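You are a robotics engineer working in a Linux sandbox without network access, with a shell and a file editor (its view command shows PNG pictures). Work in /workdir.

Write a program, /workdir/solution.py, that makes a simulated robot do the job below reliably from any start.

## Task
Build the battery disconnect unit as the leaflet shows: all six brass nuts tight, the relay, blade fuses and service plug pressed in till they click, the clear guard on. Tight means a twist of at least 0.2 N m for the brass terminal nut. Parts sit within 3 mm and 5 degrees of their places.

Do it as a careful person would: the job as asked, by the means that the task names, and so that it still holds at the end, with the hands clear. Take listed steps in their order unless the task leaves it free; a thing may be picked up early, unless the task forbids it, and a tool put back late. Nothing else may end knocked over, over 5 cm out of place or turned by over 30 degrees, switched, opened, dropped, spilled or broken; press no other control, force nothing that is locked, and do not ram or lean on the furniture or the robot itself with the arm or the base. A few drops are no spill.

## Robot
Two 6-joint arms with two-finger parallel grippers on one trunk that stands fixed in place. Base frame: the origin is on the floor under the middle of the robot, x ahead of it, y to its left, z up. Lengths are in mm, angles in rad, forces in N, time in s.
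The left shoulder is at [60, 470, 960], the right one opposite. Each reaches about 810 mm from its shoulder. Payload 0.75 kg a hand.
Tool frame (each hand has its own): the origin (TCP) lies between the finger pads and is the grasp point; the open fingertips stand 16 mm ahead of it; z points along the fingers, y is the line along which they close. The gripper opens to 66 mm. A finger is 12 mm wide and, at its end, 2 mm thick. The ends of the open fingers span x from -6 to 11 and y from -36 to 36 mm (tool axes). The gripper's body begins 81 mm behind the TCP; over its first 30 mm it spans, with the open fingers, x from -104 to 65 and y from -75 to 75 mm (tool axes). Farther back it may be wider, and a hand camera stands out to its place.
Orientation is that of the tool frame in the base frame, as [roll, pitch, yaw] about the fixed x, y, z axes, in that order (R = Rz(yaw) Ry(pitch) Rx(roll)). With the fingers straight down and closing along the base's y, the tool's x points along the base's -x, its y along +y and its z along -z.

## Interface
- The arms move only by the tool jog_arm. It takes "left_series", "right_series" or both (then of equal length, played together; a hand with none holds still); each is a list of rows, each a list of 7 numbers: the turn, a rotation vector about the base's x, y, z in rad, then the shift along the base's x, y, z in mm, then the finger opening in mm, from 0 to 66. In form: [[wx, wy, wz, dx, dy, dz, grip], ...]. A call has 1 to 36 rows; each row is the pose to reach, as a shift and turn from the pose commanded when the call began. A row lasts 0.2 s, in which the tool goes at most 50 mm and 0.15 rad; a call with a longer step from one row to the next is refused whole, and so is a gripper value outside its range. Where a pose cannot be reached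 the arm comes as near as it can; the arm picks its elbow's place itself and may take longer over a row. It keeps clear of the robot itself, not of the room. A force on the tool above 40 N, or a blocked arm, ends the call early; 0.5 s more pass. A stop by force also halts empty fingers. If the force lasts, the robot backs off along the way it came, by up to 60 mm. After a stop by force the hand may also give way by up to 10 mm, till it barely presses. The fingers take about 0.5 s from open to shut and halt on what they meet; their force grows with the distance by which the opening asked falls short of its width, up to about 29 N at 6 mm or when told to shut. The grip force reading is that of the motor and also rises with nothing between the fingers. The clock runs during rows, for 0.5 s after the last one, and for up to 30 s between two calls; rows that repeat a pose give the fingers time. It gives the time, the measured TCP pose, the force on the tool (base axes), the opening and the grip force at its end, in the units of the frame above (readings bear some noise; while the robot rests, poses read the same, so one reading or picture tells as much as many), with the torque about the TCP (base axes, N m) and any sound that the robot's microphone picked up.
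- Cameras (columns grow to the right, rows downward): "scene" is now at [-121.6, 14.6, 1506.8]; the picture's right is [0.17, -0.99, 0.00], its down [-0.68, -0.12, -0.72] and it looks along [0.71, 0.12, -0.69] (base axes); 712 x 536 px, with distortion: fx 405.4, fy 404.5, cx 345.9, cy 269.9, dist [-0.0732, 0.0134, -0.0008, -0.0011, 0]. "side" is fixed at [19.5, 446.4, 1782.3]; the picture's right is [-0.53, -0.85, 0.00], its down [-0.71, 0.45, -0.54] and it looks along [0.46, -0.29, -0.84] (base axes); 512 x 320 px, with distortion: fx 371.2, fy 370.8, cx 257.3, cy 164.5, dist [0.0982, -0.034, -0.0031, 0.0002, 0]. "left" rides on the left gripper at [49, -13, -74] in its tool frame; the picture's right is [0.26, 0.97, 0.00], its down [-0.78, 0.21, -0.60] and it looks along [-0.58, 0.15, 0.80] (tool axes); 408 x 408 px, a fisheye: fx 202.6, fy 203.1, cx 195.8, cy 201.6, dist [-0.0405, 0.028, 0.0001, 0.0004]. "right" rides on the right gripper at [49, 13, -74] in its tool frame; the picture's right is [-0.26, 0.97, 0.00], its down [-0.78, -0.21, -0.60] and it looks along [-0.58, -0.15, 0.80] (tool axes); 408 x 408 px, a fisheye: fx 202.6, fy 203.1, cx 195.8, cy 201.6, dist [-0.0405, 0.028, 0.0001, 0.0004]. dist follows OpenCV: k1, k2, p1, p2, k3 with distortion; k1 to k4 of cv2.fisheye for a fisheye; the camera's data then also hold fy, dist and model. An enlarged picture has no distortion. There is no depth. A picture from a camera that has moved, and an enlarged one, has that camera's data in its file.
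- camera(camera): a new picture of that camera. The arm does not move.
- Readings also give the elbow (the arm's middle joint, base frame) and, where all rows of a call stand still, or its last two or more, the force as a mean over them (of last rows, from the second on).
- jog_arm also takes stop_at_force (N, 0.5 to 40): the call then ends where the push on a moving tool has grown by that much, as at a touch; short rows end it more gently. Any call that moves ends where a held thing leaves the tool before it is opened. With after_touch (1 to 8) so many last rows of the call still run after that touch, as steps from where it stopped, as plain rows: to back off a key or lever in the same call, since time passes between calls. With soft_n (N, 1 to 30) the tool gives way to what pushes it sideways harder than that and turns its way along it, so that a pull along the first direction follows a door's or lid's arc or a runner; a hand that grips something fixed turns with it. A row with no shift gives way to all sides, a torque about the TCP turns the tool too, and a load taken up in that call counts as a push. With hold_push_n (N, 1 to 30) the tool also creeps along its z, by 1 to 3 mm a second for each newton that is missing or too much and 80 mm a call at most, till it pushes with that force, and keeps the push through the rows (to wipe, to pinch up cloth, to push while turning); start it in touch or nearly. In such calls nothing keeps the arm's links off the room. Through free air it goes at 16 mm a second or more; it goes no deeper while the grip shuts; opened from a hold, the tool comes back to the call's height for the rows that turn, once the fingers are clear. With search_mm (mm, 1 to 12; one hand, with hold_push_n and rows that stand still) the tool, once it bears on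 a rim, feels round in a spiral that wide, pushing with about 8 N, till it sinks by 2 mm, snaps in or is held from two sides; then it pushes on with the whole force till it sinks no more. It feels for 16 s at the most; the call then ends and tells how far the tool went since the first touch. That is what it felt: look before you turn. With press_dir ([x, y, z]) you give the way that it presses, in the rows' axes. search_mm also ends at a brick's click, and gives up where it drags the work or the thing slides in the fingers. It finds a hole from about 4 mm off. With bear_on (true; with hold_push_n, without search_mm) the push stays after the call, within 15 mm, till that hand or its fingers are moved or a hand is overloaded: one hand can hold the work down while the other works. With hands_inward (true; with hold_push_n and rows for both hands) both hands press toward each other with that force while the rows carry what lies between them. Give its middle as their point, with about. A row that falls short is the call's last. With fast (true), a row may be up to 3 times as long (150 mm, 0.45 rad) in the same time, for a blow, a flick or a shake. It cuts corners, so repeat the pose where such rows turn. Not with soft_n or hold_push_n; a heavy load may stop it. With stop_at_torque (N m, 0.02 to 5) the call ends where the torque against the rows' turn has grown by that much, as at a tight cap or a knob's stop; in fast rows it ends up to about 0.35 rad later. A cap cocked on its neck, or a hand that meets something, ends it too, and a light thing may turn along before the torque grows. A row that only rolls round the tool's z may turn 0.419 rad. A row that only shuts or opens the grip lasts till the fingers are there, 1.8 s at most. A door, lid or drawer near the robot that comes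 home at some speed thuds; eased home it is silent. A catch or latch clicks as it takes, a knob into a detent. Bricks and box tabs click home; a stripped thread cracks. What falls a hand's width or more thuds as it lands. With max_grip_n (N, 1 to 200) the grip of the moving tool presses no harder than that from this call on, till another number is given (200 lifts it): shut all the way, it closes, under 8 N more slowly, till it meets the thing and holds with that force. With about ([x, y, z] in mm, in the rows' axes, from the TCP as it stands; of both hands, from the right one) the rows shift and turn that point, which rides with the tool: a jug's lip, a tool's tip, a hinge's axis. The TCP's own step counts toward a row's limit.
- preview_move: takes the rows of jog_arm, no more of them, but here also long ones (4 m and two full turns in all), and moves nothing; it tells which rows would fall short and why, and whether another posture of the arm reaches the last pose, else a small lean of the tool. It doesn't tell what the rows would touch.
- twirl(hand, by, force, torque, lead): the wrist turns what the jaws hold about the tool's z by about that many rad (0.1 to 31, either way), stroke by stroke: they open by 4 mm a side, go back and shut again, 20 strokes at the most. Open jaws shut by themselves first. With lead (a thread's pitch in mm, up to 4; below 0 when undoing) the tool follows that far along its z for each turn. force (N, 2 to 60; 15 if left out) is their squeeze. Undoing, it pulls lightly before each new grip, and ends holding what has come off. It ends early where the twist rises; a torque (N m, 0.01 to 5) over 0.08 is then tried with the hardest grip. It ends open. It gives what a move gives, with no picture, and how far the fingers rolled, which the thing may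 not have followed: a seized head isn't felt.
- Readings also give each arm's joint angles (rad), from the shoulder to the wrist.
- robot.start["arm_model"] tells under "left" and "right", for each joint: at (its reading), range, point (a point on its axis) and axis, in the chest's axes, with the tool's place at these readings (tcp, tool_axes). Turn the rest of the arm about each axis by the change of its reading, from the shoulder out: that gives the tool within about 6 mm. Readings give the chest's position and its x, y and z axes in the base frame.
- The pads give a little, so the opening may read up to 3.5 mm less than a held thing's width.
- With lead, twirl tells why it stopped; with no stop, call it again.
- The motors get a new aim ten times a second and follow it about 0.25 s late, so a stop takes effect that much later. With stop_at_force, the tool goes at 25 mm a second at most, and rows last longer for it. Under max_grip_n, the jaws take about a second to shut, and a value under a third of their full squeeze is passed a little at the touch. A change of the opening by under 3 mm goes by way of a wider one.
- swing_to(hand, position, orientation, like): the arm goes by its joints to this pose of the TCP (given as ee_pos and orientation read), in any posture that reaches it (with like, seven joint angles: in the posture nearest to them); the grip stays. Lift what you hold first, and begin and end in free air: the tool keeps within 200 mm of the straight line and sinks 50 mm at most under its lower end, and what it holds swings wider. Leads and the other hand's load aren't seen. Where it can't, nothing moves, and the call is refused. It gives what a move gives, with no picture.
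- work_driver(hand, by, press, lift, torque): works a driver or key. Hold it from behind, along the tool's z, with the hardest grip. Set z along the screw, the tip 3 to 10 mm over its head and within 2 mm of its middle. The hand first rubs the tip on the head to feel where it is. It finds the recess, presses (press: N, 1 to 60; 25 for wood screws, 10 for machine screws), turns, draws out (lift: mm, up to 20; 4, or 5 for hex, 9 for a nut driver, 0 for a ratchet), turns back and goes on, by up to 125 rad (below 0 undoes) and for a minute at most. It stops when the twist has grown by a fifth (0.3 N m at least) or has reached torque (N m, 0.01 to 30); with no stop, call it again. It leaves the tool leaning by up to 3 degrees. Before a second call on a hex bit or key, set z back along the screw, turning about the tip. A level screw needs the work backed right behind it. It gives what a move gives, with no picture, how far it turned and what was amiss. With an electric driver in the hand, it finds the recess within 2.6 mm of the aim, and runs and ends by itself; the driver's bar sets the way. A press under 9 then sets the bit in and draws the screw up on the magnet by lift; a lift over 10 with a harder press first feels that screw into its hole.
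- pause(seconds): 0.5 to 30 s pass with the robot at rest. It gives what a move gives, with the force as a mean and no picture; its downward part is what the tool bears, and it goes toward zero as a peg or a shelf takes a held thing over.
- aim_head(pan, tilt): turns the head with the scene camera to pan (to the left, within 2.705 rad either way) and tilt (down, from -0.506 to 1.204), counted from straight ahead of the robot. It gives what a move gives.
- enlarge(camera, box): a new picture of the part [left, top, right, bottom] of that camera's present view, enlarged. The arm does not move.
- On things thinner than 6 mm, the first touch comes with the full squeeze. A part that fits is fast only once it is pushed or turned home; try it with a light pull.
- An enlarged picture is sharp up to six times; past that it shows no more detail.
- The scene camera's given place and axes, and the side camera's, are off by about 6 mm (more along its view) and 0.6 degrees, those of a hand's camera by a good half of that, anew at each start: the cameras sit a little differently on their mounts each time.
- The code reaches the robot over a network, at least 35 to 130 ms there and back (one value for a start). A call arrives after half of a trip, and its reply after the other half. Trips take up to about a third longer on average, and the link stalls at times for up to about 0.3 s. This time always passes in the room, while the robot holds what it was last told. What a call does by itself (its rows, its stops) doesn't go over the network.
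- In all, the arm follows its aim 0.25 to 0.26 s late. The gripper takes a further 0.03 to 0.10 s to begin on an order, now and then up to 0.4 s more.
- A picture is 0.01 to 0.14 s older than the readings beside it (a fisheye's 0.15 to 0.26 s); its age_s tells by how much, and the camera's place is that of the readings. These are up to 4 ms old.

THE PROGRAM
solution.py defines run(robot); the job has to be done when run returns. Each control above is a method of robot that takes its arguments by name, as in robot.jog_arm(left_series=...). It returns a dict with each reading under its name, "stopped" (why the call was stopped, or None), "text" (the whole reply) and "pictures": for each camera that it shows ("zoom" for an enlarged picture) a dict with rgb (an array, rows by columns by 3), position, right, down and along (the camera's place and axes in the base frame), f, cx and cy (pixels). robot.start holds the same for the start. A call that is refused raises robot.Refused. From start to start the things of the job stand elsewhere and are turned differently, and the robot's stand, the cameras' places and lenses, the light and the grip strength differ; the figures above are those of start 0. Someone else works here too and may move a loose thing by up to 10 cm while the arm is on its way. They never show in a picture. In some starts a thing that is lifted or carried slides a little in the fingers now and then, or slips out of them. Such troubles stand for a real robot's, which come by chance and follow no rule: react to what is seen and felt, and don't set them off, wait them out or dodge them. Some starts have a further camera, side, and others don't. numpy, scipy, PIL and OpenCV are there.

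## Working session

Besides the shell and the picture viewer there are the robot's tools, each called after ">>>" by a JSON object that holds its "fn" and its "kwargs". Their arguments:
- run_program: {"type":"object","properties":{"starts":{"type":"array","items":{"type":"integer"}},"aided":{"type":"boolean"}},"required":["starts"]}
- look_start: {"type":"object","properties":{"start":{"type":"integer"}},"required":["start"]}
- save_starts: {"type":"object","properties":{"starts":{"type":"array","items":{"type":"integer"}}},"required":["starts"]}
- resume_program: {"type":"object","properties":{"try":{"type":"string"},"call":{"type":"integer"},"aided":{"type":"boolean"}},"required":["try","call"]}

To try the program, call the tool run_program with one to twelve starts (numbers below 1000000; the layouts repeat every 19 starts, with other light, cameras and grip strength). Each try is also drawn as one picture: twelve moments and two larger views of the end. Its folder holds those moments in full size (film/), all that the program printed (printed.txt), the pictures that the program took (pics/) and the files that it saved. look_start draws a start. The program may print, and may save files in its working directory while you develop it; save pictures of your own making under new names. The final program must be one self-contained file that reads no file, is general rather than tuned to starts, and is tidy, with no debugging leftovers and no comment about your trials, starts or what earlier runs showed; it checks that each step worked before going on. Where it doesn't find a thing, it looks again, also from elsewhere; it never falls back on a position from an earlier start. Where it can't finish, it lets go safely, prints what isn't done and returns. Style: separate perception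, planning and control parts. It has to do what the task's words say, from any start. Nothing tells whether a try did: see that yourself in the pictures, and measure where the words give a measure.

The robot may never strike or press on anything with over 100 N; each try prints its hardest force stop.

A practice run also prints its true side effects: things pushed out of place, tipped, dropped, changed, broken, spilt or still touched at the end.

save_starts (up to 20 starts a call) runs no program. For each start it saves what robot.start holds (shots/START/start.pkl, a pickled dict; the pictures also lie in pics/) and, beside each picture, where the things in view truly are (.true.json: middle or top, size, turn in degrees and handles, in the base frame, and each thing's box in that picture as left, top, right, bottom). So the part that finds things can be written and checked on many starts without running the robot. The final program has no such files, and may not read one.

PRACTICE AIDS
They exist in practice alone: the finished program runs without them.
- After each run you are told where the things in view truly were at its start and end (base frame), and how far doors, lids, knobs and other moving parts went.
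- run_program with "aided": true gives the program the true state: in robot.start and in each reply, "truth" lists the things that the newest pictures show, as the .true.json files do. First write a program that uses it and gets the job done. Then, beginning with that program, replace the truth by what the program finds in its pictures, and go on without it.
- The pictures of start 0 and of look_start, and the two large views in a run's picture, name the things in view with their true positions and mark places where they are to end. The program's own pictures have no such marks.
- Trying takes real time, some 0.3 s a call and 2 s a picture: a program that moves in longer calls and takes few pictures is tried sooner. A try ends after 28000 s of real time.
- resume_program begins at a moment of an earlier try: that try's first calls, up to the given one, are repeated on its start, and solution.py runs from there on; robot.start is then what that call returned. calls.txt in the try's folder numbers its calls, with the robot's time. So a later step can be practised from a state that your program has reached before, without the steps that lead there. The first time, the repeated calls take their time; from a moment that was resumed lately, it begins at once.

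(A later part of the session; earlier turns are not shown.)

View /workdir/runs/002_start0/pics/001_zoom.png

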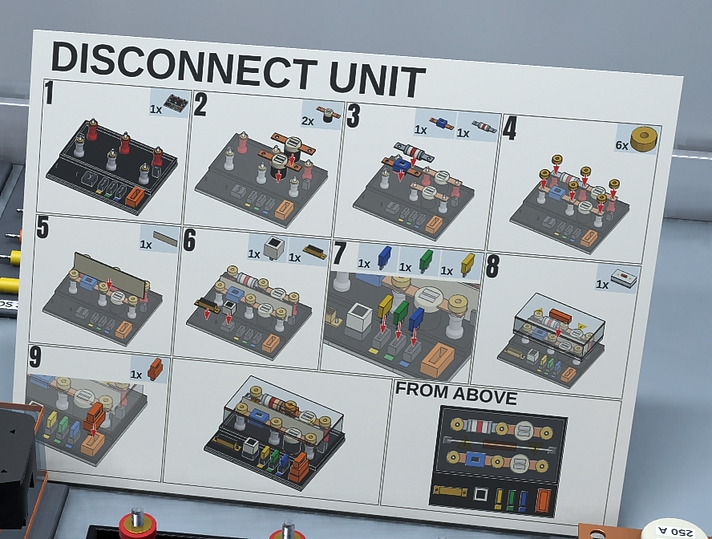

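View /workdir/runs/002_start0/pics/002_zoom.png

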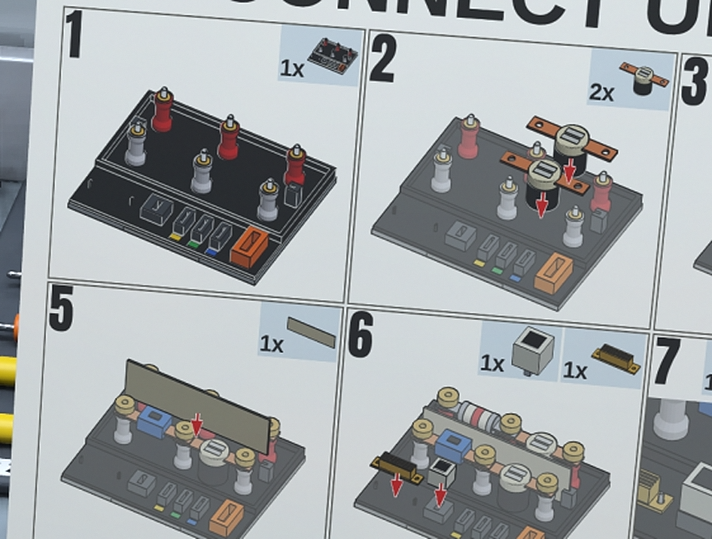

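View /workdir/runs/002_start0/pics/003_zoom.png

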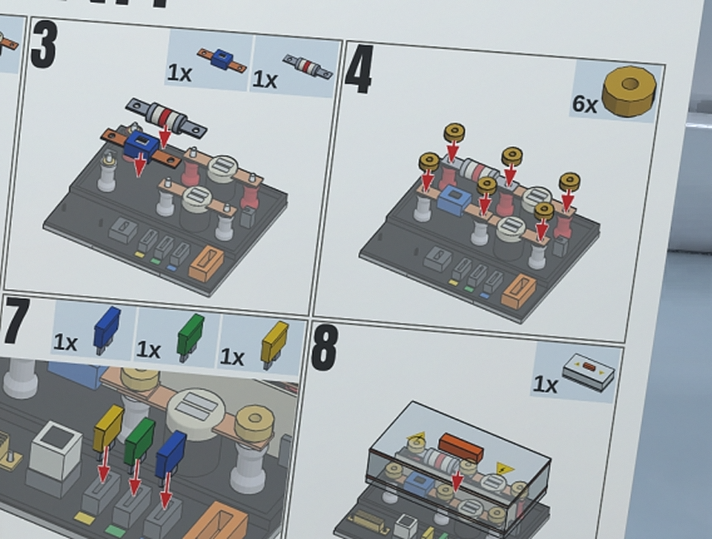

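View /workdir/runs/002_start0/pics/004_zoom.png

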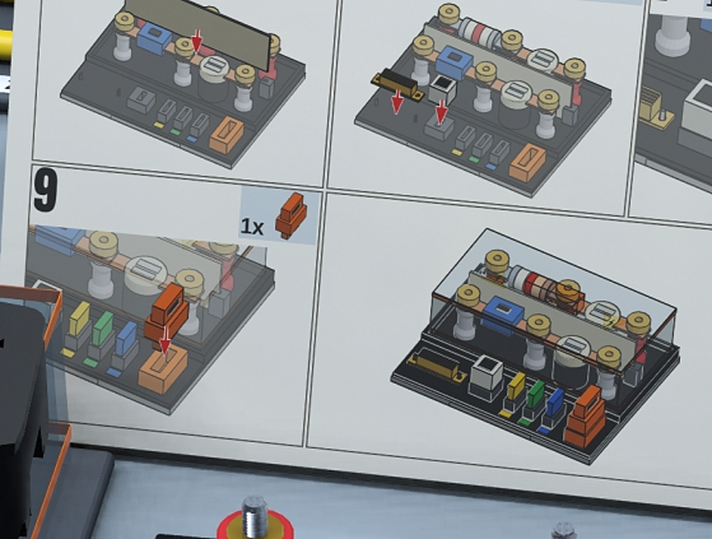

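View /workdir/runs/002_start0/pics/005_zoom.png

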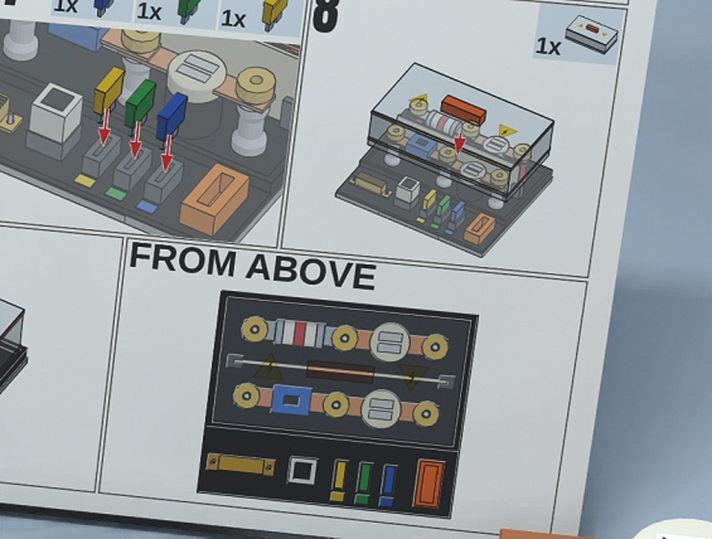

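View /workdir/runs/002_start0/pics/006_zoom.png

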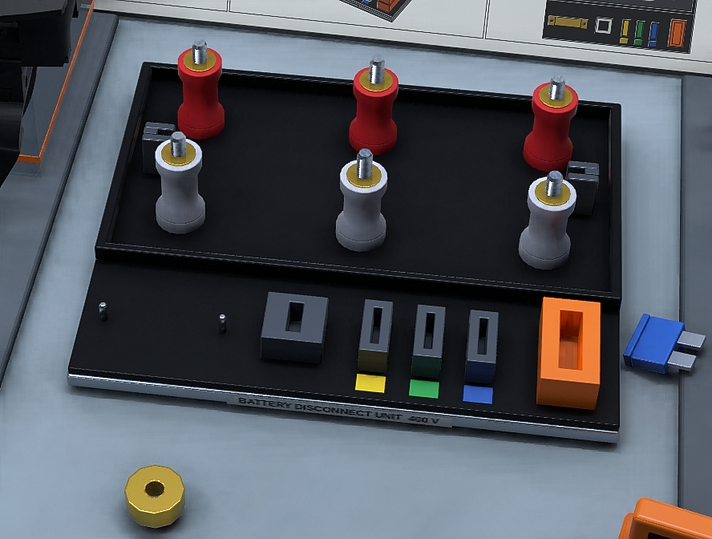

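View /workdir/runs/002_start0/pics/007_zoom.png

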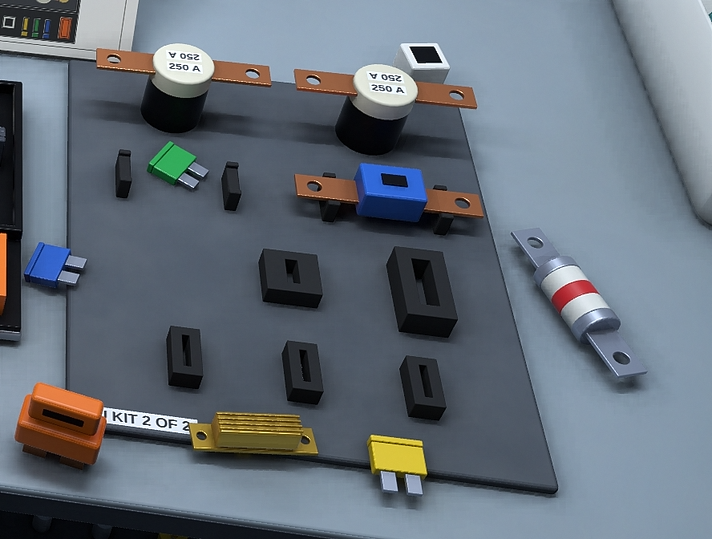

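View /workdir/runs/002_start0/film.png

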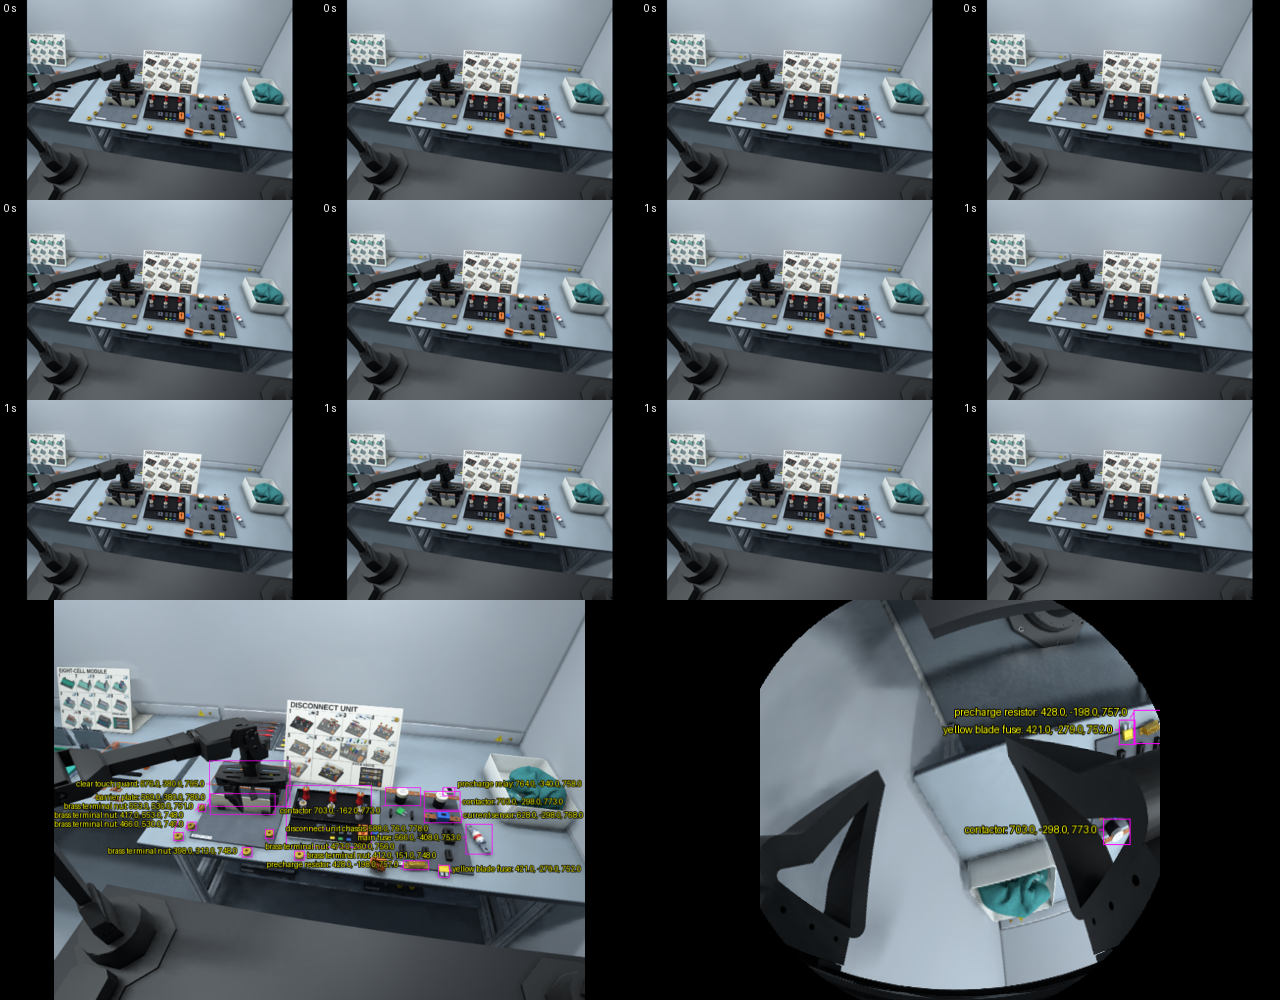

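```bash
cd /workdir; mkdir -p tmp; python3 -c "
import json,glob,pickle
for s in range(19):
    th={}
    print('---',s)
    seen=[]
    for c in ['scene','side','left','right']:
        try: d=json.load(open(f'shots/{s}/pics/000_{c}.true.json'))
        except Exception as e: continue
        for t in d['things']:
            k=(t['name'],tuple(t['centre']))
            if k in seen: continue
            seen.append(k)
            print('  ',t['name'],t['centre'],t['size'],t['yaw'],t['tilt'],t['foot_top_z'], {a:b for a,b in t.items() if a not in ('name','centre','size','yaw','tilt','foot_top_z','box')} or '')
" > tmp/all_truth.txt; head -120 tmp/all_truth.txt; wc tmp/all_truth.txt
python3 -c "
from PIL import Image
ims=[Image.open(f'/workdir/shots/{s}/pics/000_scene.png') for s in range(19)]
W=Image.new('RGB',(712*2,536*2))
for k in range(5):
    W=Image.new('RGB',(712*2,536*2))
    for i,im in enumerate(ims[k*4:k*4+4]): W.paste(im,((i%2)*712,(i//2)*536))
    W.save(f'/workdir/tmp/m{k}.png')
"
```

```text
--- 0
   disconnect unit chassis [588.0, 76.0, 778.0] [270.0, 220.0, 75.0] -88.0 0 [740.0, 815.0] 
   contactor [703.0, -162.0, 773.0] [119.0, 42.0, 50.0] -90.0 0 [748.0, 798.0] 
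   contactor [703.0, -298.0, 773.0] [119.0, 42.0, 50.0] -90.0 0 [748.0, 798.0] 
   main fuse [566.0, -408.0, 753.0] [119.0, 27.0, 26.0] 20.0 0 [740.0, 766.0] 
   current sensor [628.0, -298.0, 768.0] [119.0, 30.0, 22.0] -90.0 0 [757.0, 779.0] 
   barrier plate [569.0, 380.0, 780.0] [224.0, 3.0, 64.0] -90.0 2 [748.0, 812.0] 
   precharge resistor [428.0, -198.0, 757.0] [72.0, 18.0, 18.0] -83.0 0 [748.0, 766.0] 
   clear touch guard [676.0, 380.0, 795.0] [254.0, 134.0, 94.0] -90.0 0 [748.0, 842.0] 
   brass terminal nut [553.0, 530.0, 751.0] [27.0, 27.0, 16.0] -11.0 33 [735.0, 767.0] 
   brass terminal nut [473.0, 260.0, 756.0] [27.0, 27.0, 16.0] 155.0 0 [748.0, 764.0] 
   brass terminal nut [412.0, 151.0, 748.0] [27.0, 27.0, 16.0] -79.0 0 [740.0, 756.0] 
   brass terminal nut [466.0, 530.0, 749.0] [27.0, 27.0, 16.0] -82.0 9 [739.0, 760.0] 
   brass terminal nut [398.0, 313.0, 748.0] [27.0, 27.0, 16.0] 39.0 0 [740.0, 756.0] 
   brass terminal nut [417.0, 553.0, 748.0] [27.0, 27.0, 16.0] -175.0 0 [740.0, 756.0] 
   precharge relay [764.0, -340.0, 758.0] [28.0, 28.0, 37.0] -170.0 0 [740.0, 777.0] 
   yellow blade fuse [421.0, -279.0, 752.0] [9.0, 29.0, 34.0] 0.0 86 [746.0, 757.0] 
--- 1
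   disconnect unit chassis [553.0, 25.0, 778.0] [270.0, 220.0, 75.0] -90.0 0 [740.0, 815.0] 
   contactor [676.0, -234.0, 773.0] [119.0, 42.0, 50.0] 5.0 0 [748.0, 798.0] 
   contactor [719.0, -348.0, 770.0] [119.0, 42.0, 50.0] -47.0 16 [730.0, 810.0] 
   main fuse [578.0, -212.0, 764.0] [119.0, 27.0, 26.0] -90.0 0 [752.0, 777.0] 
   current sensor [551.0, -433.0, 756.0] [119.0, 30.0, 22.0] -21.0 14 [736.0, 776.0] 
   barrier plate [519.0, 330.0, 780.0] [224.0, 3.0, 64.0] -90.0 2 [748.0, 812.0] 
   precharge resistor [376.0, -33.0, 749.0] [72.0, 18.0, 18.0] -5.0 0 [740.0, 758.0] 
   clear touch guard [626.0, 330.0, 795.0] [254.0, 134.0, 94.0] -90.0 0 [748.0, 842.0] 
   brass terminal nut [388.0, 321.0, 756.0] [27.0, 27.0, 16.0] -89.0 0 [748.0, 764.0] 
   brass terminal nut [407.0, 451.0, 756.0] [27.0, 27.0, 16.0] -44.0 0 [748.0, 764.0] 
   brass terminal nut [404.0, 45.0, 748.0] [27.0, 27.0, 16.0] 108.0 0 [740.0, 756.0] 
   brass terminal nut [469.0, 211.0, 756.0] [27.0, 27.0, 16.0] -11.0 0 [748.0, 764.0] 
   brass terminal nut [374.0, 124.0, 748.0] [27.0, 27.0, 16.0] 178.0 0 [740.0, 756.0] 
   brass terminal nut [342.0, 177.0, 748.0] [27.0, 27.0, 16.0] -172.0 0 [740.0, 756.0] 
   precharge relay [363.0, -357.0, 758.0] [28.0, 28.0, 37.0] 112.0 0 [740.0, 777.0] 
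   yellow blade fuse [521.0, -185.0, 752.0] [9.0, 29.0, 34.0] -170.0 88 [747.0, 757.0] 
--- 2
   disconnect unit chassis [510.0, 15.0, 778.0] [270.0, 220.0, 75.0] -92.0 0 [740.0, 815.0] 
   contactor [603.0, -212.0, 773.0] [119.0, 42.0, 50.0] -90.0 0 [748.0, 798.0] 
   contactor [616.0, -401.0, 773.0] [119.0, 42.0, 50.0] 73.0 0 [748.0, 798.0] 
   main fuse [702.0, -281.0, 753.0] [119.0, 27.0, 26.0] 160.0 0 [740.0, 766.0] 
   current sensor [528.0, -348.0, 768.0] [119.0, 30.0, 22.0] -90.0 0 [757.0, 779.0] 
   barrier plate [469.0, 330.0, 780.0] [224.0, 3.0, 64.0] -90.0 2 [748.0, 812.0] 
   precharge resistor [441.0, -486.0, 749.0] [72.0, 18.0, 18.0] -177.0 0 [740.0, 758.0] 
   clear touch guard [576.0, 330.0, 795.0] [254.0, 134.0, 94.0] -90.0 0 [748.0, 842.0] 
   brass terminal nut [437.0, 485.0, 752.0] [27.0, 27.0, 16.0] 175.0 90 [735.0, 770.0] 
   brass terminal nut [346.0, 329.0, 756.0] [27.0, 27.0, 16.0] -54.0 0 [748.0, 764.0] 
   brass terminal nut [298.0, 158.0, 748.0] [27.0, 27.0, 16.0] 90.0 0 [740.0, 756.0] 
   brass terminal nut [358.0, 441.0, 756.0] [27.0, 27.0, 16.0] -45.0 0 [748.0, 764.0] 
   brass terminal nut [307.0, 264.0, 748.0] [27.0, 27.0, 16.0] -117.0 0 [740.0, 756.0] 
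   brass terminal nut [341.0, 57.0, 748.0] [27.0, 27.0, 16.0] 94.0 0 [740.0, 756.0] 
   precharge relay [345.0, -315.0, 766.0] [28.0, 28.0, 37.0] -125.0 0 [748.0, 785.0] 
   yellow blade fuse [364.0, -411.0, 752.0] [9.0, 29.0, 34.0] -99.0 88 [747.0, 757.0] 
--- 3
   disconnect unit chassis [503.0, -25.0, 778.0] [270.0, 220.0, 75.0] -90.0 0 [740.0, 815.0] 
   contactor [531.0, -545.0, 765.0] [119.0, 42.0, 50.0] 8.0 0 [740.0, 790.0] 
   contactor [619.0, -373.0, 773.0] [119.0, 42.0, 50.0] -65.0 0 [748.0, 798.0] 
   main fuse [561.0, -238.0, 761.0] [119.0, 27.0, 26.0] 20.0 0 [748.0, 774.0] 
   current sensor [497.0, -373.0, 761.0] [119.0, 30.0, 22.0] -70.0 6 [744.0, 778.0] 
   barrier plate [469.0, 280.0, 780.0] [224.0, 3.0, 64.0] -90.0 2 [748.0, 812.0] 
   precharge resistor [303.0, -146.0, 749.0] [72.0, 18.0, 18.0] -61.0 0 [740.0, 758.0] 
   clear touch guard [604.0, 347.0, 794.0] [254.0, 134.0, 94.0] 94.0 3 [740.0, 848.0] 
   brass terminal nut [598.0, 146.0, 756.0] [27.0, 27.0, 16.0] 90.0 0 [748.0, 764.0] 
   brass terminal nut [397.0, 416.0, 756.0] [27.0, 27.0, 16.0] 45.0 0 [748.0, 764.0] 
   brass terminal nut [323.0, 75.0, 748.0] [27.0, 27.0, 16.0] -105.0 0 [740.0, 756.0] 
   brass terminal nut [313.0, 446.0, 748.0] [27.0, 27.0, 16.0] 29.0 0 [740.0, 756.0] 
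   brass terminal nut [327.0, 298.0, 756.0] [27.0, 27.0, 16.0] -26.0 0 [748.0, 764.0] 
   brass terminal nut [312.0, 246.0, 749.0] [27.0, 27.0, 16.0] 100.0 9 [739.0, 760.0] 
   precharge relay [357.0, -39.0, 758.0] [28.0, 28.0, 37.0] -113.0 0 [740.0, 777.0] 
   yellow blade fuse [416.0, -489.0, 747.0] [9.0, 29.0, 34.0] -93.0 74 [736.0, 757.0] 
--- 4
   disconnect unit chassis [492.0, -28.0, 778.0] [270.0, 220.0, 75.0] -90.0 0 [740.0, 815.0] 
   contactor [603.0, -262.0, 773.0] [119.0, 42.0, 50.0] -90.0 0 [748.0, 798.0] 
   contactor [705.0, -361.0, 765.0] [119.0, 42.0, 50.0] -53.0 0 [740.0, 790.0] 
   main fuse [528.0, -262.0, 764.0] [119.0, 27.0, 26.0] -90.0 0 [752.0, 777.0] 
   current sensor [361.0, -455.0, 759.0] [119.0, 30.0, 22.0] -179.0 0 [748.0, 770.0] 
   barrier plate [469.0, 280.0, 780.0] [224.0, 3.0, 64.0] -90.0 2 [748.0, 812.0] 
   precharge resistor [351.0, -80.0, 749.0] [72.0, 18.0, 18.0] 98.0 0 [740.0, 758.0] 
   clear touch guard [656.0, 312.0, 795.0] [254.0, 134.0, 94.0] 156.0 3 [740.0, 850.0] 
   brass terminal nut [310.0, 168.0, 749.0] [27.0, 27.0, 16.0] 11.0 9 [739.0, 760.0] 
   brass terminal nut [426.0, 182.0, 756.0] [27.0, 27.0, 16.0] 160.0 0 [748.0, 764.0] 
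   brass terminal nut [294.0, 246.0, 748.0] [27.0, 27.0, 16.0] 121.0 0 [740.0, 756.0] 
   brass terminal nut [319.0, 16.0, 748.0] [27.0, 27.0, 16.0] 157.0 0 [740.0, 756.0] 
   brass terminal nut [301.0, 335.0, 752.0] [27.0, 27.0, 16.0] 92.0 90 [735.0, 770.0] 
   brass terminal nut [523.0, 172.0, 756.0] [27.0, 27.0, 16.0] -82.0 0 [748.0, 764.0] 
   precharge relay [373.0, -295.0, 763.0] [28.0, 28.0, 37.0] 52.0 43 [740.0, 786.0] 
   yellow blade fuse [532.0, -494.0, 744.0] [9.0, 29.0, 34.0] 129.0 88 [739.0, 749.0] 
--- 5
   disconnect unit chassis [553.0, -25.0, 778.0] [270.0, 220.0, 75.0] -90.0 0 [740.0, 815.0] 
   contactor [578.0, -536.0, 765.0] [119.0, 42.0, 50.0] -145.0 0 [740.0, 790.0] 
   contactor [653.0, -398.0, 773.0] [119.0, 42.0, 50.0] -90.0 0 [748.0, 798.0] 
   main fuse [741.0, -410.0, 753.0] [119.0, 27.0, 26.0] -84.0 108 [736.0, 770.0] 
   current sensor [398.0, -468.0, 759.0] [119.0, 30.0, 22.0] -31.0 0 [748.0, 770.0] 
   barrier plate [519.0, 280.0, 780.0] [224.0, 3.0, 64.0] -90.0 2 [748.0, 812.0] 
   precharge resistor [384.0, 20.0, 749.0] [72.0, 18.0, 18.0] 146.0 0 [740.0, 758.0] 
   clear touch guard [689.0, 342.0, 795.0] [254.0, 134.0, 94.0] -6.0 0 [748.0, 842.0] 
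   brass terminal nut [362.0, 287.0, 749.0] [27.0, 27.0, 16.0] 106.0 9 [739.0, 760.0] 
   brass terminal nut [356.0, 87.0, 748.0] [27.0, 27.0, 16.0] -146.0 0 [740.0, 756.0] 
   brass terminal nut [376.0, 435.0, 752.0] [27.0, 27.0, 16.0] 27.0 90 [735.0, 770.0] 
   brass terminal nut [330.0, 160.0, 748.0] [27.0, 27.0, 16.0] -45.0 0 [740.0, 756.0] 
   brass terminal nut [467.0, 153.0, 756.0] [27.0, 27.0, 16.0] 146.0 0 [748.0, 764.0] 
   brass terminal nut [616.0, 224.0, 756.0] [27.0, 27.0, 16.0] 64.0 0 [748.0, 764.0] 
   precharge relay [651.0, -293.0, 766.0] [28.0, 28.0, 37.0] -157.0 0 [748.0, 785.0] 
   yellow blade fuse [546.0, -245.0, 752.0] [9.0, 29.0, 34.0] -133.0 88 [747.0, 757.0] 
--- 6
   disconnect unit chassis [499.0, 23.0, 778.0] [270.0, 220.0, 75.0] -94.0 0 [740.0, 815.0] 
   contactor [603.0, -212.0, 773.0] [119.0, 42.0, 50.0] -90.0 0 [748.0, 798.0] 
   contactor [646.0, -371.0, 773.0] [119.0, 42.0, 50.0] 105.0 0 [748.0, 798.0] 
   main fuse [528.0, -212.0, 764.0] [119.0, 27.0, 26.0] -90.0 0 [752.0, 777.0] 
   current sensor [528.0, -348.0, 768.0] [119.0, 30.0, 22.0] -90.0 0 [757.0, 779.0] 
   barrier plate [469.0, 330.0, 780.0] [224.0, 3.0, 64.0] -90.0 2 [748.0, 812.0] 
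   precharge resistor [381.0, -473.0, 749.0] [72.0, 18.0, 18.0] 73.0 0 [740.0, 758.0] 
   clear touch guard [627.0, 395.0, 794.0] [254.0, 134.0, 94.0] -107.0 3 [740.0, 848.0] 
   brass terminal nut [423.0, 211.0, 756.0] [27.0, 27.0, 16.0] 89.0 0 [748.0, 764.0] 
   brass terminal nut [405.0, 264.0, 756.0] [27.0, 27.0, 16.0] -102.0 0 [748.0, 764.0] 
   brass terminal nut [313.0, 220.0, 749.0] [27.0, 27.0, 16.0] 1.0 9 [739.0, 759.0] 
   brass terminal nut [299.0, 432.0, 748.0] [27.0, 27.0, 16.0] 57.0 0 [740.0, 756.0] 
   brass terminal nut [429.0, 340.0, 756.0] [27.0, 27.0, 16.0] -108.0 0 [748.0, 764.0] 
   brass terminal nut [341.0, 13.0, 748.0] [27.0, 27.0, 16.0] -129.0 0 [740.0, 756.0] 
   precharge relay [372.0, -310.0, 766.0] [28.0, 28.0, 37.0] 173.0 0 [748.0, 785.0] 
   yellow blade fuse [434.0, -195.0, 752.0] [9.0, 29.0, 34.0] -20.0 88 [747.0, 757.0] 
--- 7
  323  3819 26125 tmp/all_truth.txt
```

View /workdir/tmp/m0.png

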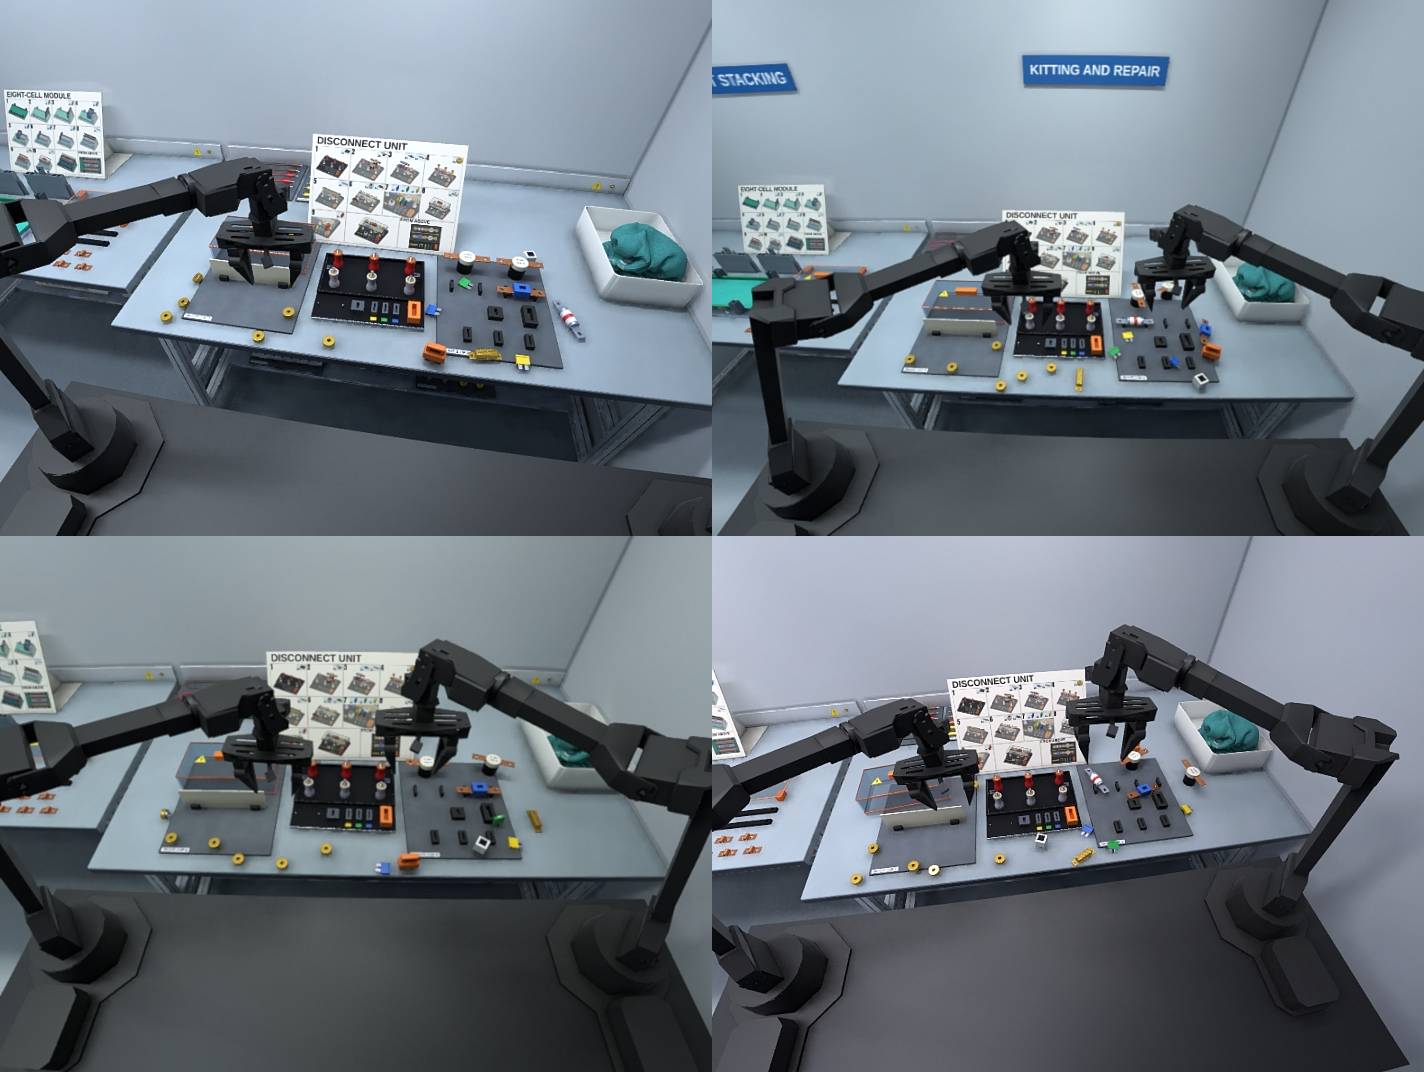

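View /workdir/runs/002_start0/pics/010_zoom.png

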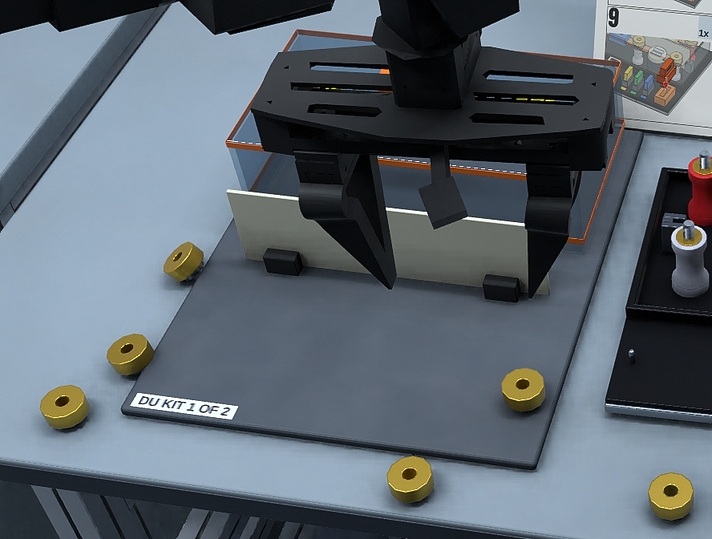

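```bash
cd /workdir; sed -n 120,330p tmp/all_truth.txt | sed 's/\.0//g'
```

```text
--- 7
   disconnect unit chassis [498, 76, 778] [270, 220, 75] -90 0 [740, 815] 
   contactor [603, -162, 773] [119, 42, 50] -90 0 [748, 798] 
   contactor [444, -358, 773] [119, 42, 50] -76 0 [748, 799] 
   main fuse [633, -361, 761] [119, 27, 26] 18 0 [748, 774] 
   current sensor [669, -226, 755] [119, 30, 22] -97 18 [740, 770] 
   barrier plate [469, 380, 780] [224, 3, 64] -90 2 [748, 812] 
   precharge resistor [342, 108, 749] [72, 18, 18] 75 0 [740, 758] 
   clear touch guard [576, 380, 795] [254, 134, 94] -90 0 [748, 842] 
   brass terminal nut [329, 183, 748] [27, 27, 16] 71 0 [740, 756] 
   brass terminal nut [293, 348, 748] [27, 27, 16] 146 0 [740, 756] 
   brass terminal nut [351, 320, 756] [27, 27, 16] 117 0 [748, 764] 
   brass terminal nut [389, 542, 752] [27, 27, 16] 7 90 [735, 770] 
   brass terminal nut [356, 256, 756] [27, 27, 16] -75 0 [748, 764] 
   brass terminal nut [338, 416, 756] [27, 27, 16] 61 0 [748, 764] 
   precharge relay [351, -12, 758] [28, 28, 37] 72 0 [740, 777] 
   yellow blade fuse [580, -252, 752] [9, 29, 34] 170 88 [747, 757] 
--- 8
   disconnect unit chassis [577, 18, 778] [270, 220, 75] -90 0 [740, 815] 
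   contactor [703, -212, 773] [119, 42, 50] -90 0 [748, 798] 
   contactor [768, -358, 770] [119, 42, 50] -167 17 [728, 812] 
   main fuse [558, -452, 753] [119, 27, 26] -165 0 [740, 766] 
   current sensor [628, -348, 768] [119, 30, 22] -90 0 [757, 779] 
   barrier plate [569, 330, 780] [224, 3, 64] -90 2 [748, 812] 
   precharge resistor [611, -208, 757] [72, 18, 18] 141 0 [748, 766] 
   clear touch guard [736, 348, 795] [254, 134, 94] 169 0 [748, 842] 
   brass terminal nut [406, 255, 748] [27, 27, 16] 142 0 [740, 756] 
   brass terminal nut [397, 132, 748] [27, 27, 16] -120 0 [740, 756] 
   brass terminal nut [522, 293, 756] [27, 27, 16] 22 0 [748, 764] 
   brass terminal nut [470, 194, 756] [27, 27, 16] 19 0 [748, 764] 
   brass terminal nut [424, 46, 748] [27, 27, 16] -113 0 [740, 756] 
   brass terminal nut [516, 484, 752] [27, 27, 16] 7 50 [733, 770] 
   precharge relay [510, -337, 766] [28, 28, 37] 170 32 [741, 792] 
   yellow blade fuse [465, -323, 752] [9, 29, 34] -8 88 [747, 757] 
--- 9
   disconnect unit chassis [559, 37, 778] [270, 220, 75] -89 0 [740, 815] 
   contactor [653, -212, 773] [119, 42, 50] -90 0 [748, 798] 
   contactor [718, -348, 770] [119, 42, 50] 87 17 [739, 801] 
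   main fuse [475, -220, 762] [119, 27, 26] -120 2 [747, 776] 
   current sensor [608, -409, 759] [119, 30, 22] -2 0 [748, 770] 
   barrier plate [519, 330, 780] [224, 3, 64] -90 2 [748, 812] 
   precharge resistor [382, -230, 757] [72, 18, 18] -33 0 [748, 766] 
   clear touch guard [695, 367, 795] [254, 134, 94] 161 0 [748, 842] 
   brass terminal nut [460, 254, 756] [27, 27, 16] -147 0 [748, 764] 
   brass terminal nut [375, 27, 748] [27, 27, 16] -65 0 [740, 756] 
   brass terminal nut [371, 176, 752] [27, 27, 16] 46 50 [733, 770] 
   brass terminal nut [453, 327, 756] [27, 27, 16] 143 0 [748, 764] 
   brass terminal nut [370, 132, 748] [27, 27, 16] -178 0 [740, 756] 
   brass terminal nut [354, 241, 748] [27, 27, 16] -74 0 [740, 756] 
   precharge relay [717, -229, 758] [28, 28, 37] -23 0 [740, 777] 
   yellow blade fuse [666, -328, 752] [9, 29, 34] 162 88 [747, 757] 
--- 10
   disconnect unit chassis [550, 98, 778] [270, 220, 75] 176 0 [740, 815] 
   contactor [729, -299, 765] [119, 42, 50] 78 0 [740, 790] 
   contactor [659, -339, 773] [119, 42, 50] -87 0 [748, 798] 
   main fuse [603, -49, 753] [119, 27, 26] -160 144 [735, 771] 
   current sensor [578, -298, 768] [119, 30, 22] -90 0 [757, 779] 
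   barrier plate [519, 380, 780] [224, 3, 64] -90 2 [748, 812] 
   precharge resistor [458, -61, 749] [72, 18, 18] -11 94 [739, 758] 
   clear touch guard [626, 380, 795] [254, 134, 94] -90 0 [748, 842] 
   brass terminal nut [374, 297, 756] [27, 27, 16] -169 0 [748, 764] 
   brass terminal nut [363, 433, 749] [27, 27, 16] -146 10 [738, 760] 
   brass terminal nut [539, 542, 748] [27, 27, 16] -14 0 [740, 756] 
   brass terminal nut [483, 407, 756] [27, 27, 16] -21 0 [748, 764] 
   brass terminal nut [473, 306, 756] [27, 27, 16] -79 0 [748, 764] 
   brass terminal nut [370, -38, 748] [27, 27, 16] 169 0 [740, 756] 
   precharge relay [488, -388, 758] [28, 28, 37] 118 0 [740, 777] 
   yellow blade fuse [434, -141, 766] [9, 29, 34] -134 6 [747, 784] 
--- 11
   disconnect unit chassis [503, 125, 778] [270, 220, 75] -90 0 [740, 815] 
   contactor [603, -112, 773] [119, 42, 50] -90 0 [748, 798] 
   contactor [669, -314, 770] [119, 42, 50] -171 16 [729, 811] 
   main fuse [333, -77, 761] [119, 27, 26] 77 0 [748, 774] 
   current sensor [339, -328, 756] [119, 30, 22] -4 23 [739, 774] 
   barrier plate [469, 430, 780] [224, 3, 64] -90 2 [748, 812] 
   precharge resistor [415, -65, 757] [72, 18, 18] 141 0 [748, 766] 
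   clear touch guard [568, 495, 795] [254, 134, 94] -96 0 [748, 842] 
   brass terminal nut [371, 544, 756] [27, 27, 16] 104 0 [748, 764] 
   brass terminal nut [564, 274, 752] [27, 27, 16] 7 90 [735, 770] 
   brass terminal nut [421, 561, 756] [27, 27, 16] 162 0 [748, 764] 
   brass terminal nut [308, 386, 752] [27, 27, 16] 160 50 [733, 770] 
   brass terminal nut [358, 106, 748] [27, 27, 16] 81 0 [740, 756] 
   brass terminal nut [302, 213, 748] [27, 27, 16] 152 0 [740, 756] 
   precharge relay [308, 26, 758] [28, 28, 37] 26 0 [740, 777] 
   yellow blade fuse [461, -375, 755] [9, 29, 34] -20 90 [740, 769] 
--- 12
   disconnect unit chassis [503, 75, 778] [270, 220, 75] -90 0 [740, 815] 
   contactor [570, -128, 773] [119, 42, 50] 13 0 [748, 798] 
   contactor [579, -351, 773] [119, 42, 50] -63 0 [748, 798] 
   main fuse [701, -247, 753] [119, 27, 26] 176 0 [740, 766] 
   current sensor [311, -190, 756] [119, 30, 22] -84 22 [740, 772] 
   barrier plate [469, 380, 780] [224, 3, 64] -90 2 [748, 812] 
   precharge resistor [393, -398, 753] [72, 18, 18] -127 7 [740, 767] 
   clear touch guard [598, 462, 795] [254, 134, 94] 77 0 [748, 842] 
   brass terminal nut [410, 359, 756] [27, 27, 16] 86 0 [748, 764] 
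   brass terminal nut [357, 444, 756] [27, 27, 16] -34 0 [748, 764] 
   brass terminal nut [447, 530, 749] [27, 27, 16] -109 10 [739, 760] 
   brass terminal nut [333, 498, 756] [27, 27, 16] -135 0 [748, 764] 
   brass terminal nut [294, 372, 748] [27, 27, 16] -75 0 [740, 756] 
   brass terminal nut [353, 181, 748] [27, 27, 16] 47 0 [740, 756] 
   precharge relay [305, -286, 758] [28, 28, 37] 167 0 [740, 777] 
   yellow blade fuse [478, -413, 744] [9, 29, 34] 54 88 [739, 749] 
--- 13
   disconnect unit chassis [503, -25, 778] [270, 220, 75] -90 0 [740, 815] 
   contactor [603, -262, 773] [119, 42, 50] -90 0 [748, 798] 
   contactor [539, -404, 773] [119, 42, 50] 43 0 [748, 798] 
   main fuse [700, -295, 753] [119, 27, 26] -2 0 [740, 766] 
   current sensor [331, -408, 759] [119, 30, 22] -90 0 [748, 770] 
   barrier plate [469, 280, 780] [224, 3, 64] -90 2 [748, 812] 
   precharge resistor [476, -287, 757] [72, 18, 18] 115 0 [748, 766] 
   clear touch guard [576, 280, 795] [254, 134, 94] -90 0 [748, 842] 
   brass terminal nut [339, 96, 748] [27, 27, 16] -48 0 [740, 756] 
   brass terminal nut [293, 212, 748] [27, 27, 16] -55 0 [740, 756] 
   brass terminal nut [350, 288, 756] [27, 27, 16] -149 0 [748, 764] 
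   brass terminal nut [415, 186, 756] [27, 27, 16] 174 0 [748, 764] 
   brass terminal nut [317, -26, 748] [27, 27, 16] 122 0 [740, 756] 
   brass terminal nut [416, 412, 756] [27, 27, 16] -22 0 [748, 764] 
   precharge relay [435, -487, 758] [28, 28, 37] -141 0 [740, 777] 
   yellow blade fuse [367, -135, 744] [9, 29, 34] 158 88 [739, 749] 
--- 14
   disconnect unit chassis [504, 71, 778] [270, 220, 75] -89 0 [740, 815] 
   contactor [707, -229, 765] [119, 42, 50] 180 0 [740, 790] 
   contactor [421, -124, 773] [119, 42, 50] 173 0 [748, 798] 
   main fuse [614, -398, 753] [119, 27, 26] 141 0 [740, 766] 
   current sensor [529, -391, 757] [119, 30, 22] -90 12 [734, 780] 
   barrier plate [469, 380, 780] [224, 3, 64] -90 2 [748, 812] 
   precharge resistor [596, -166, 757] [72, 18, 18] 92 0 [748, 766] 
   clear touch guard [604, 454, 793] [254, 134, 94] 100 3 [740, 847] 
   brass terminal nut [330, 545, 752] [27, 27, 16] -18 90 [735, 770] 
   brass terminal nut [345, 125, 748] [27, 27, 16] 133 0 [740, 756] 
   brass terminal nut [489, 539, 752] [27, 27, 16] -6 90 [735, 770] 
   brass terminal nut [303, 471, 748] [27, 27, 16] -79 0 [740, 756] 
   brass terminal nut [301, 254, 752] [27, 27, 16] 96 90 [735, 770] 
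   brass terminal nut [312, 367, 749] [27, 27, 16] 150 9 [738, 760] 
   precharge relay [551, -180, 766] [28, 28, 37] -19 0 [748, 785] 
   yellow blade fuse [353, -14, 744] [9, 29, 34] 57 88 [739, 749] 
--- 15
   disconnect unit chassis [503, 25, 778] [270, 220, 75] -90 0 [740, 815] 
   contactor [597, -185, 773] [119, 42, 50] 94 0 [748, 798] 
   contactor [618, -404, 773] [119, 42, 50] 104 0 [748, 798] 
   main fuse [335, -36, 753] [119, 27, 26] -68 0 [740, 766] 
   current sensor [528, -348, 768] [119, 30, 22] -90 0 [757, 779] 
   barrier plate [469, 330, 780] [224, 3, 64] -90 2 [748, 812] 
   precharge resistor [375, -155, 757] [72, 18, 18] -10 0 [748, 766] 
   clear touch guard [644, 343, 795] [254, 134, 94] 9 0 [748, 842] 
   brass terminal nut [347, 480, 751] [27, 27, 16] -133 38 [734, 769] 
   brass terminal nut [330, 150, 748] [27, 27, 16] 100 0 [740, 756] 
   brass terminal nut [300, 237, 748] [27, 27, 16] 32 0 [740, 756] 
   brass terminal nut [353, 208, 756] [27, 27, 16] 116 0 [748, 764] 
   brass terminal nut [382, 541, 748] [27, 27, 16] 83 0 [740, 756] 
   brass terminal nut [336, 89, 748] [27, 27, 16] 79 0 [740, 756] 
   precharge relay [411, -310, 766] [28, 28, 37] 82 0 [748, 785] 
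   yellow blade fuse [445, -449, 744] [9, 29, 34] -124 88 [739, 749] 
--- 16
   disconnect unit chassis [503, 75, 778] [270, 220, 75] -90 0 [740, 815] 
   contactor [698, -263, 765] [119, 42, 50] -35 0 [740, 790] 
   contactor [368, -428, 765] [119, 42, 50] 18 0 [740, 790] 
   main fuse [574, -253, 761] [119, 27, 26] 91 0 [748, 774] 
   current sensor [528, -298, 768] [119, 30, 22] -90 0 [757, 779] 
   barrier plate [469, 380, 780] [224, 3, 64] -90 2 [748, 812] 
   precharge resistor [366, -189, 757] [72, 18, 18] -45 0 [748, 766] 
   clear touch guard [576, 380, 795] [254, 134, 94] -90 0 [748, 842] 
   brass terminal nut [353, 401, 756] [27, 27, 16] -140 0 [748, 764] 
   brass terminal nut [355, 191, 748] [27, 27, 16] 30 0 [740, 756] 
   brass terminal nut [391, 582, 748] [27, 27, 16] 109 0 [740, 756] 
   brass terminal nut [304, 308, 748] [27, 27, 16] 46 0 [740, 756] 
   brass terminal nut [426, 243, 756] [27, 27, 16] 139 0 [748, 764] 
   brass terminal nut [298, 154, 748] [27, 27, 16] 46 0 [740, 756] 
   precharge relay [561, -392, 758] [28, 28, 37] 29 0 [740, 777] 
   yellow blade fuse [403, -319, 759] [9, 29, 34] 158 88 [747, 771] 
--- 17
   disconnect unit chassis [603, -25, 778] [270, 220, 75] -90 0 [740, 815] 
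   contactor [703, -262, 773] [119, 42, 50] -90 0 [748, 798] 
   contactor [778, -374, 765] [119, 42, 50] 71 0 [740, 790] 
   main fuse [566, -239, 761] [119, 27, 26] -51 0 [748, 774] 
   current sensor [678, -493, 751] [119, 30, 22] -175 0 [740, 762] 
   barrier plate [569, 280, 780] [224, 3, 64] -90 2 [748, 812] 
   precharge resistor [465, -127, 749] [72, 18, 18] 83 0 [740, 758] 
   clear touch guard [693, 372, 795] [254, 134, 94] -101 0 [748, 842] 
   brass terminal nut [392, 262, 748] [27, 27, 16] 102 0 [740, 756] 
   brass terminal nut [479, 485, 748] [27, 27, 16] 59 0 [740, 756] 
   brass terminal nut [408, 184, 748] [27, 27, 16] -154 0 [740, 756] 
   brass terminal nut [423, 17, 748] [27, 27, 16] 0 0 [740, 756] 
   brass terminal nut [459, 322, 756] [27, 27, 16] 159 0 [748, 764] 
   brass terminal nut [521, 305, 756] [27, 27, 16] -150 0 [748, 764] 
   precharge relay [427, -389, 766] [28, 28, 37] -172 0 [748, 785] 
   yellow blade fuse [585, -428, 764] [9, 29, 34] -26 17 [747, 782] 
--- 18
   disconnect unit chassis [509, 77, 778] [270, 220, 75] -88 0 [740, 815] 
   contactor [603, -162, 773] [119, 42, 50] -90 0 [748, 798] 
   contactor [534, -384, 770] [119, 42, 50] -157 17 [733, 807] 
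   main fuse [439, -171, 762] [119, 27, 26] 87 2 [747, 777] 
   current sensor [691, -343, 751] [119, 30, 22] -98 0 [740, 762] 
   barrier plate [469, 380, 780] [224, 3, 64] -90 2 [748, 812] 
   precharge resistor [300, -170, 749] [72, 18, 18] -107 0 [740, 758] 
   clear touch guard [617, 447, 793] [254, 134, 94] 100 3 [740, 846] 
   brass terminal nut [387, 530, 749] [27, 27, 16] 180 9 [739, 759] 
   brass terminal nut [328, 380, 756] [27, 27, 16] -78 0 [748, 764] 
   brass terminal nut [426, 360, 756] [27, 27, 16] 127 0 [748, 764] 
   brass terminal nut [331, 145, 748] [27, 27, 16] 97 0 [740, 756] 
   brass terminal nut [411, 466, 756] [27, 27, 16] 121 0 [748, 764] 
   brass terminal nut [465, 596, 748] [27, 27, 16] 171 0 [740, 756] 
   precharge relay [361, 70, 758] [28, 28, 37] -162 0 [740, 777] 
   yellow blade fuse [431, -268, 752] [9, 29, 34] 10 88 [747, 757] 
```

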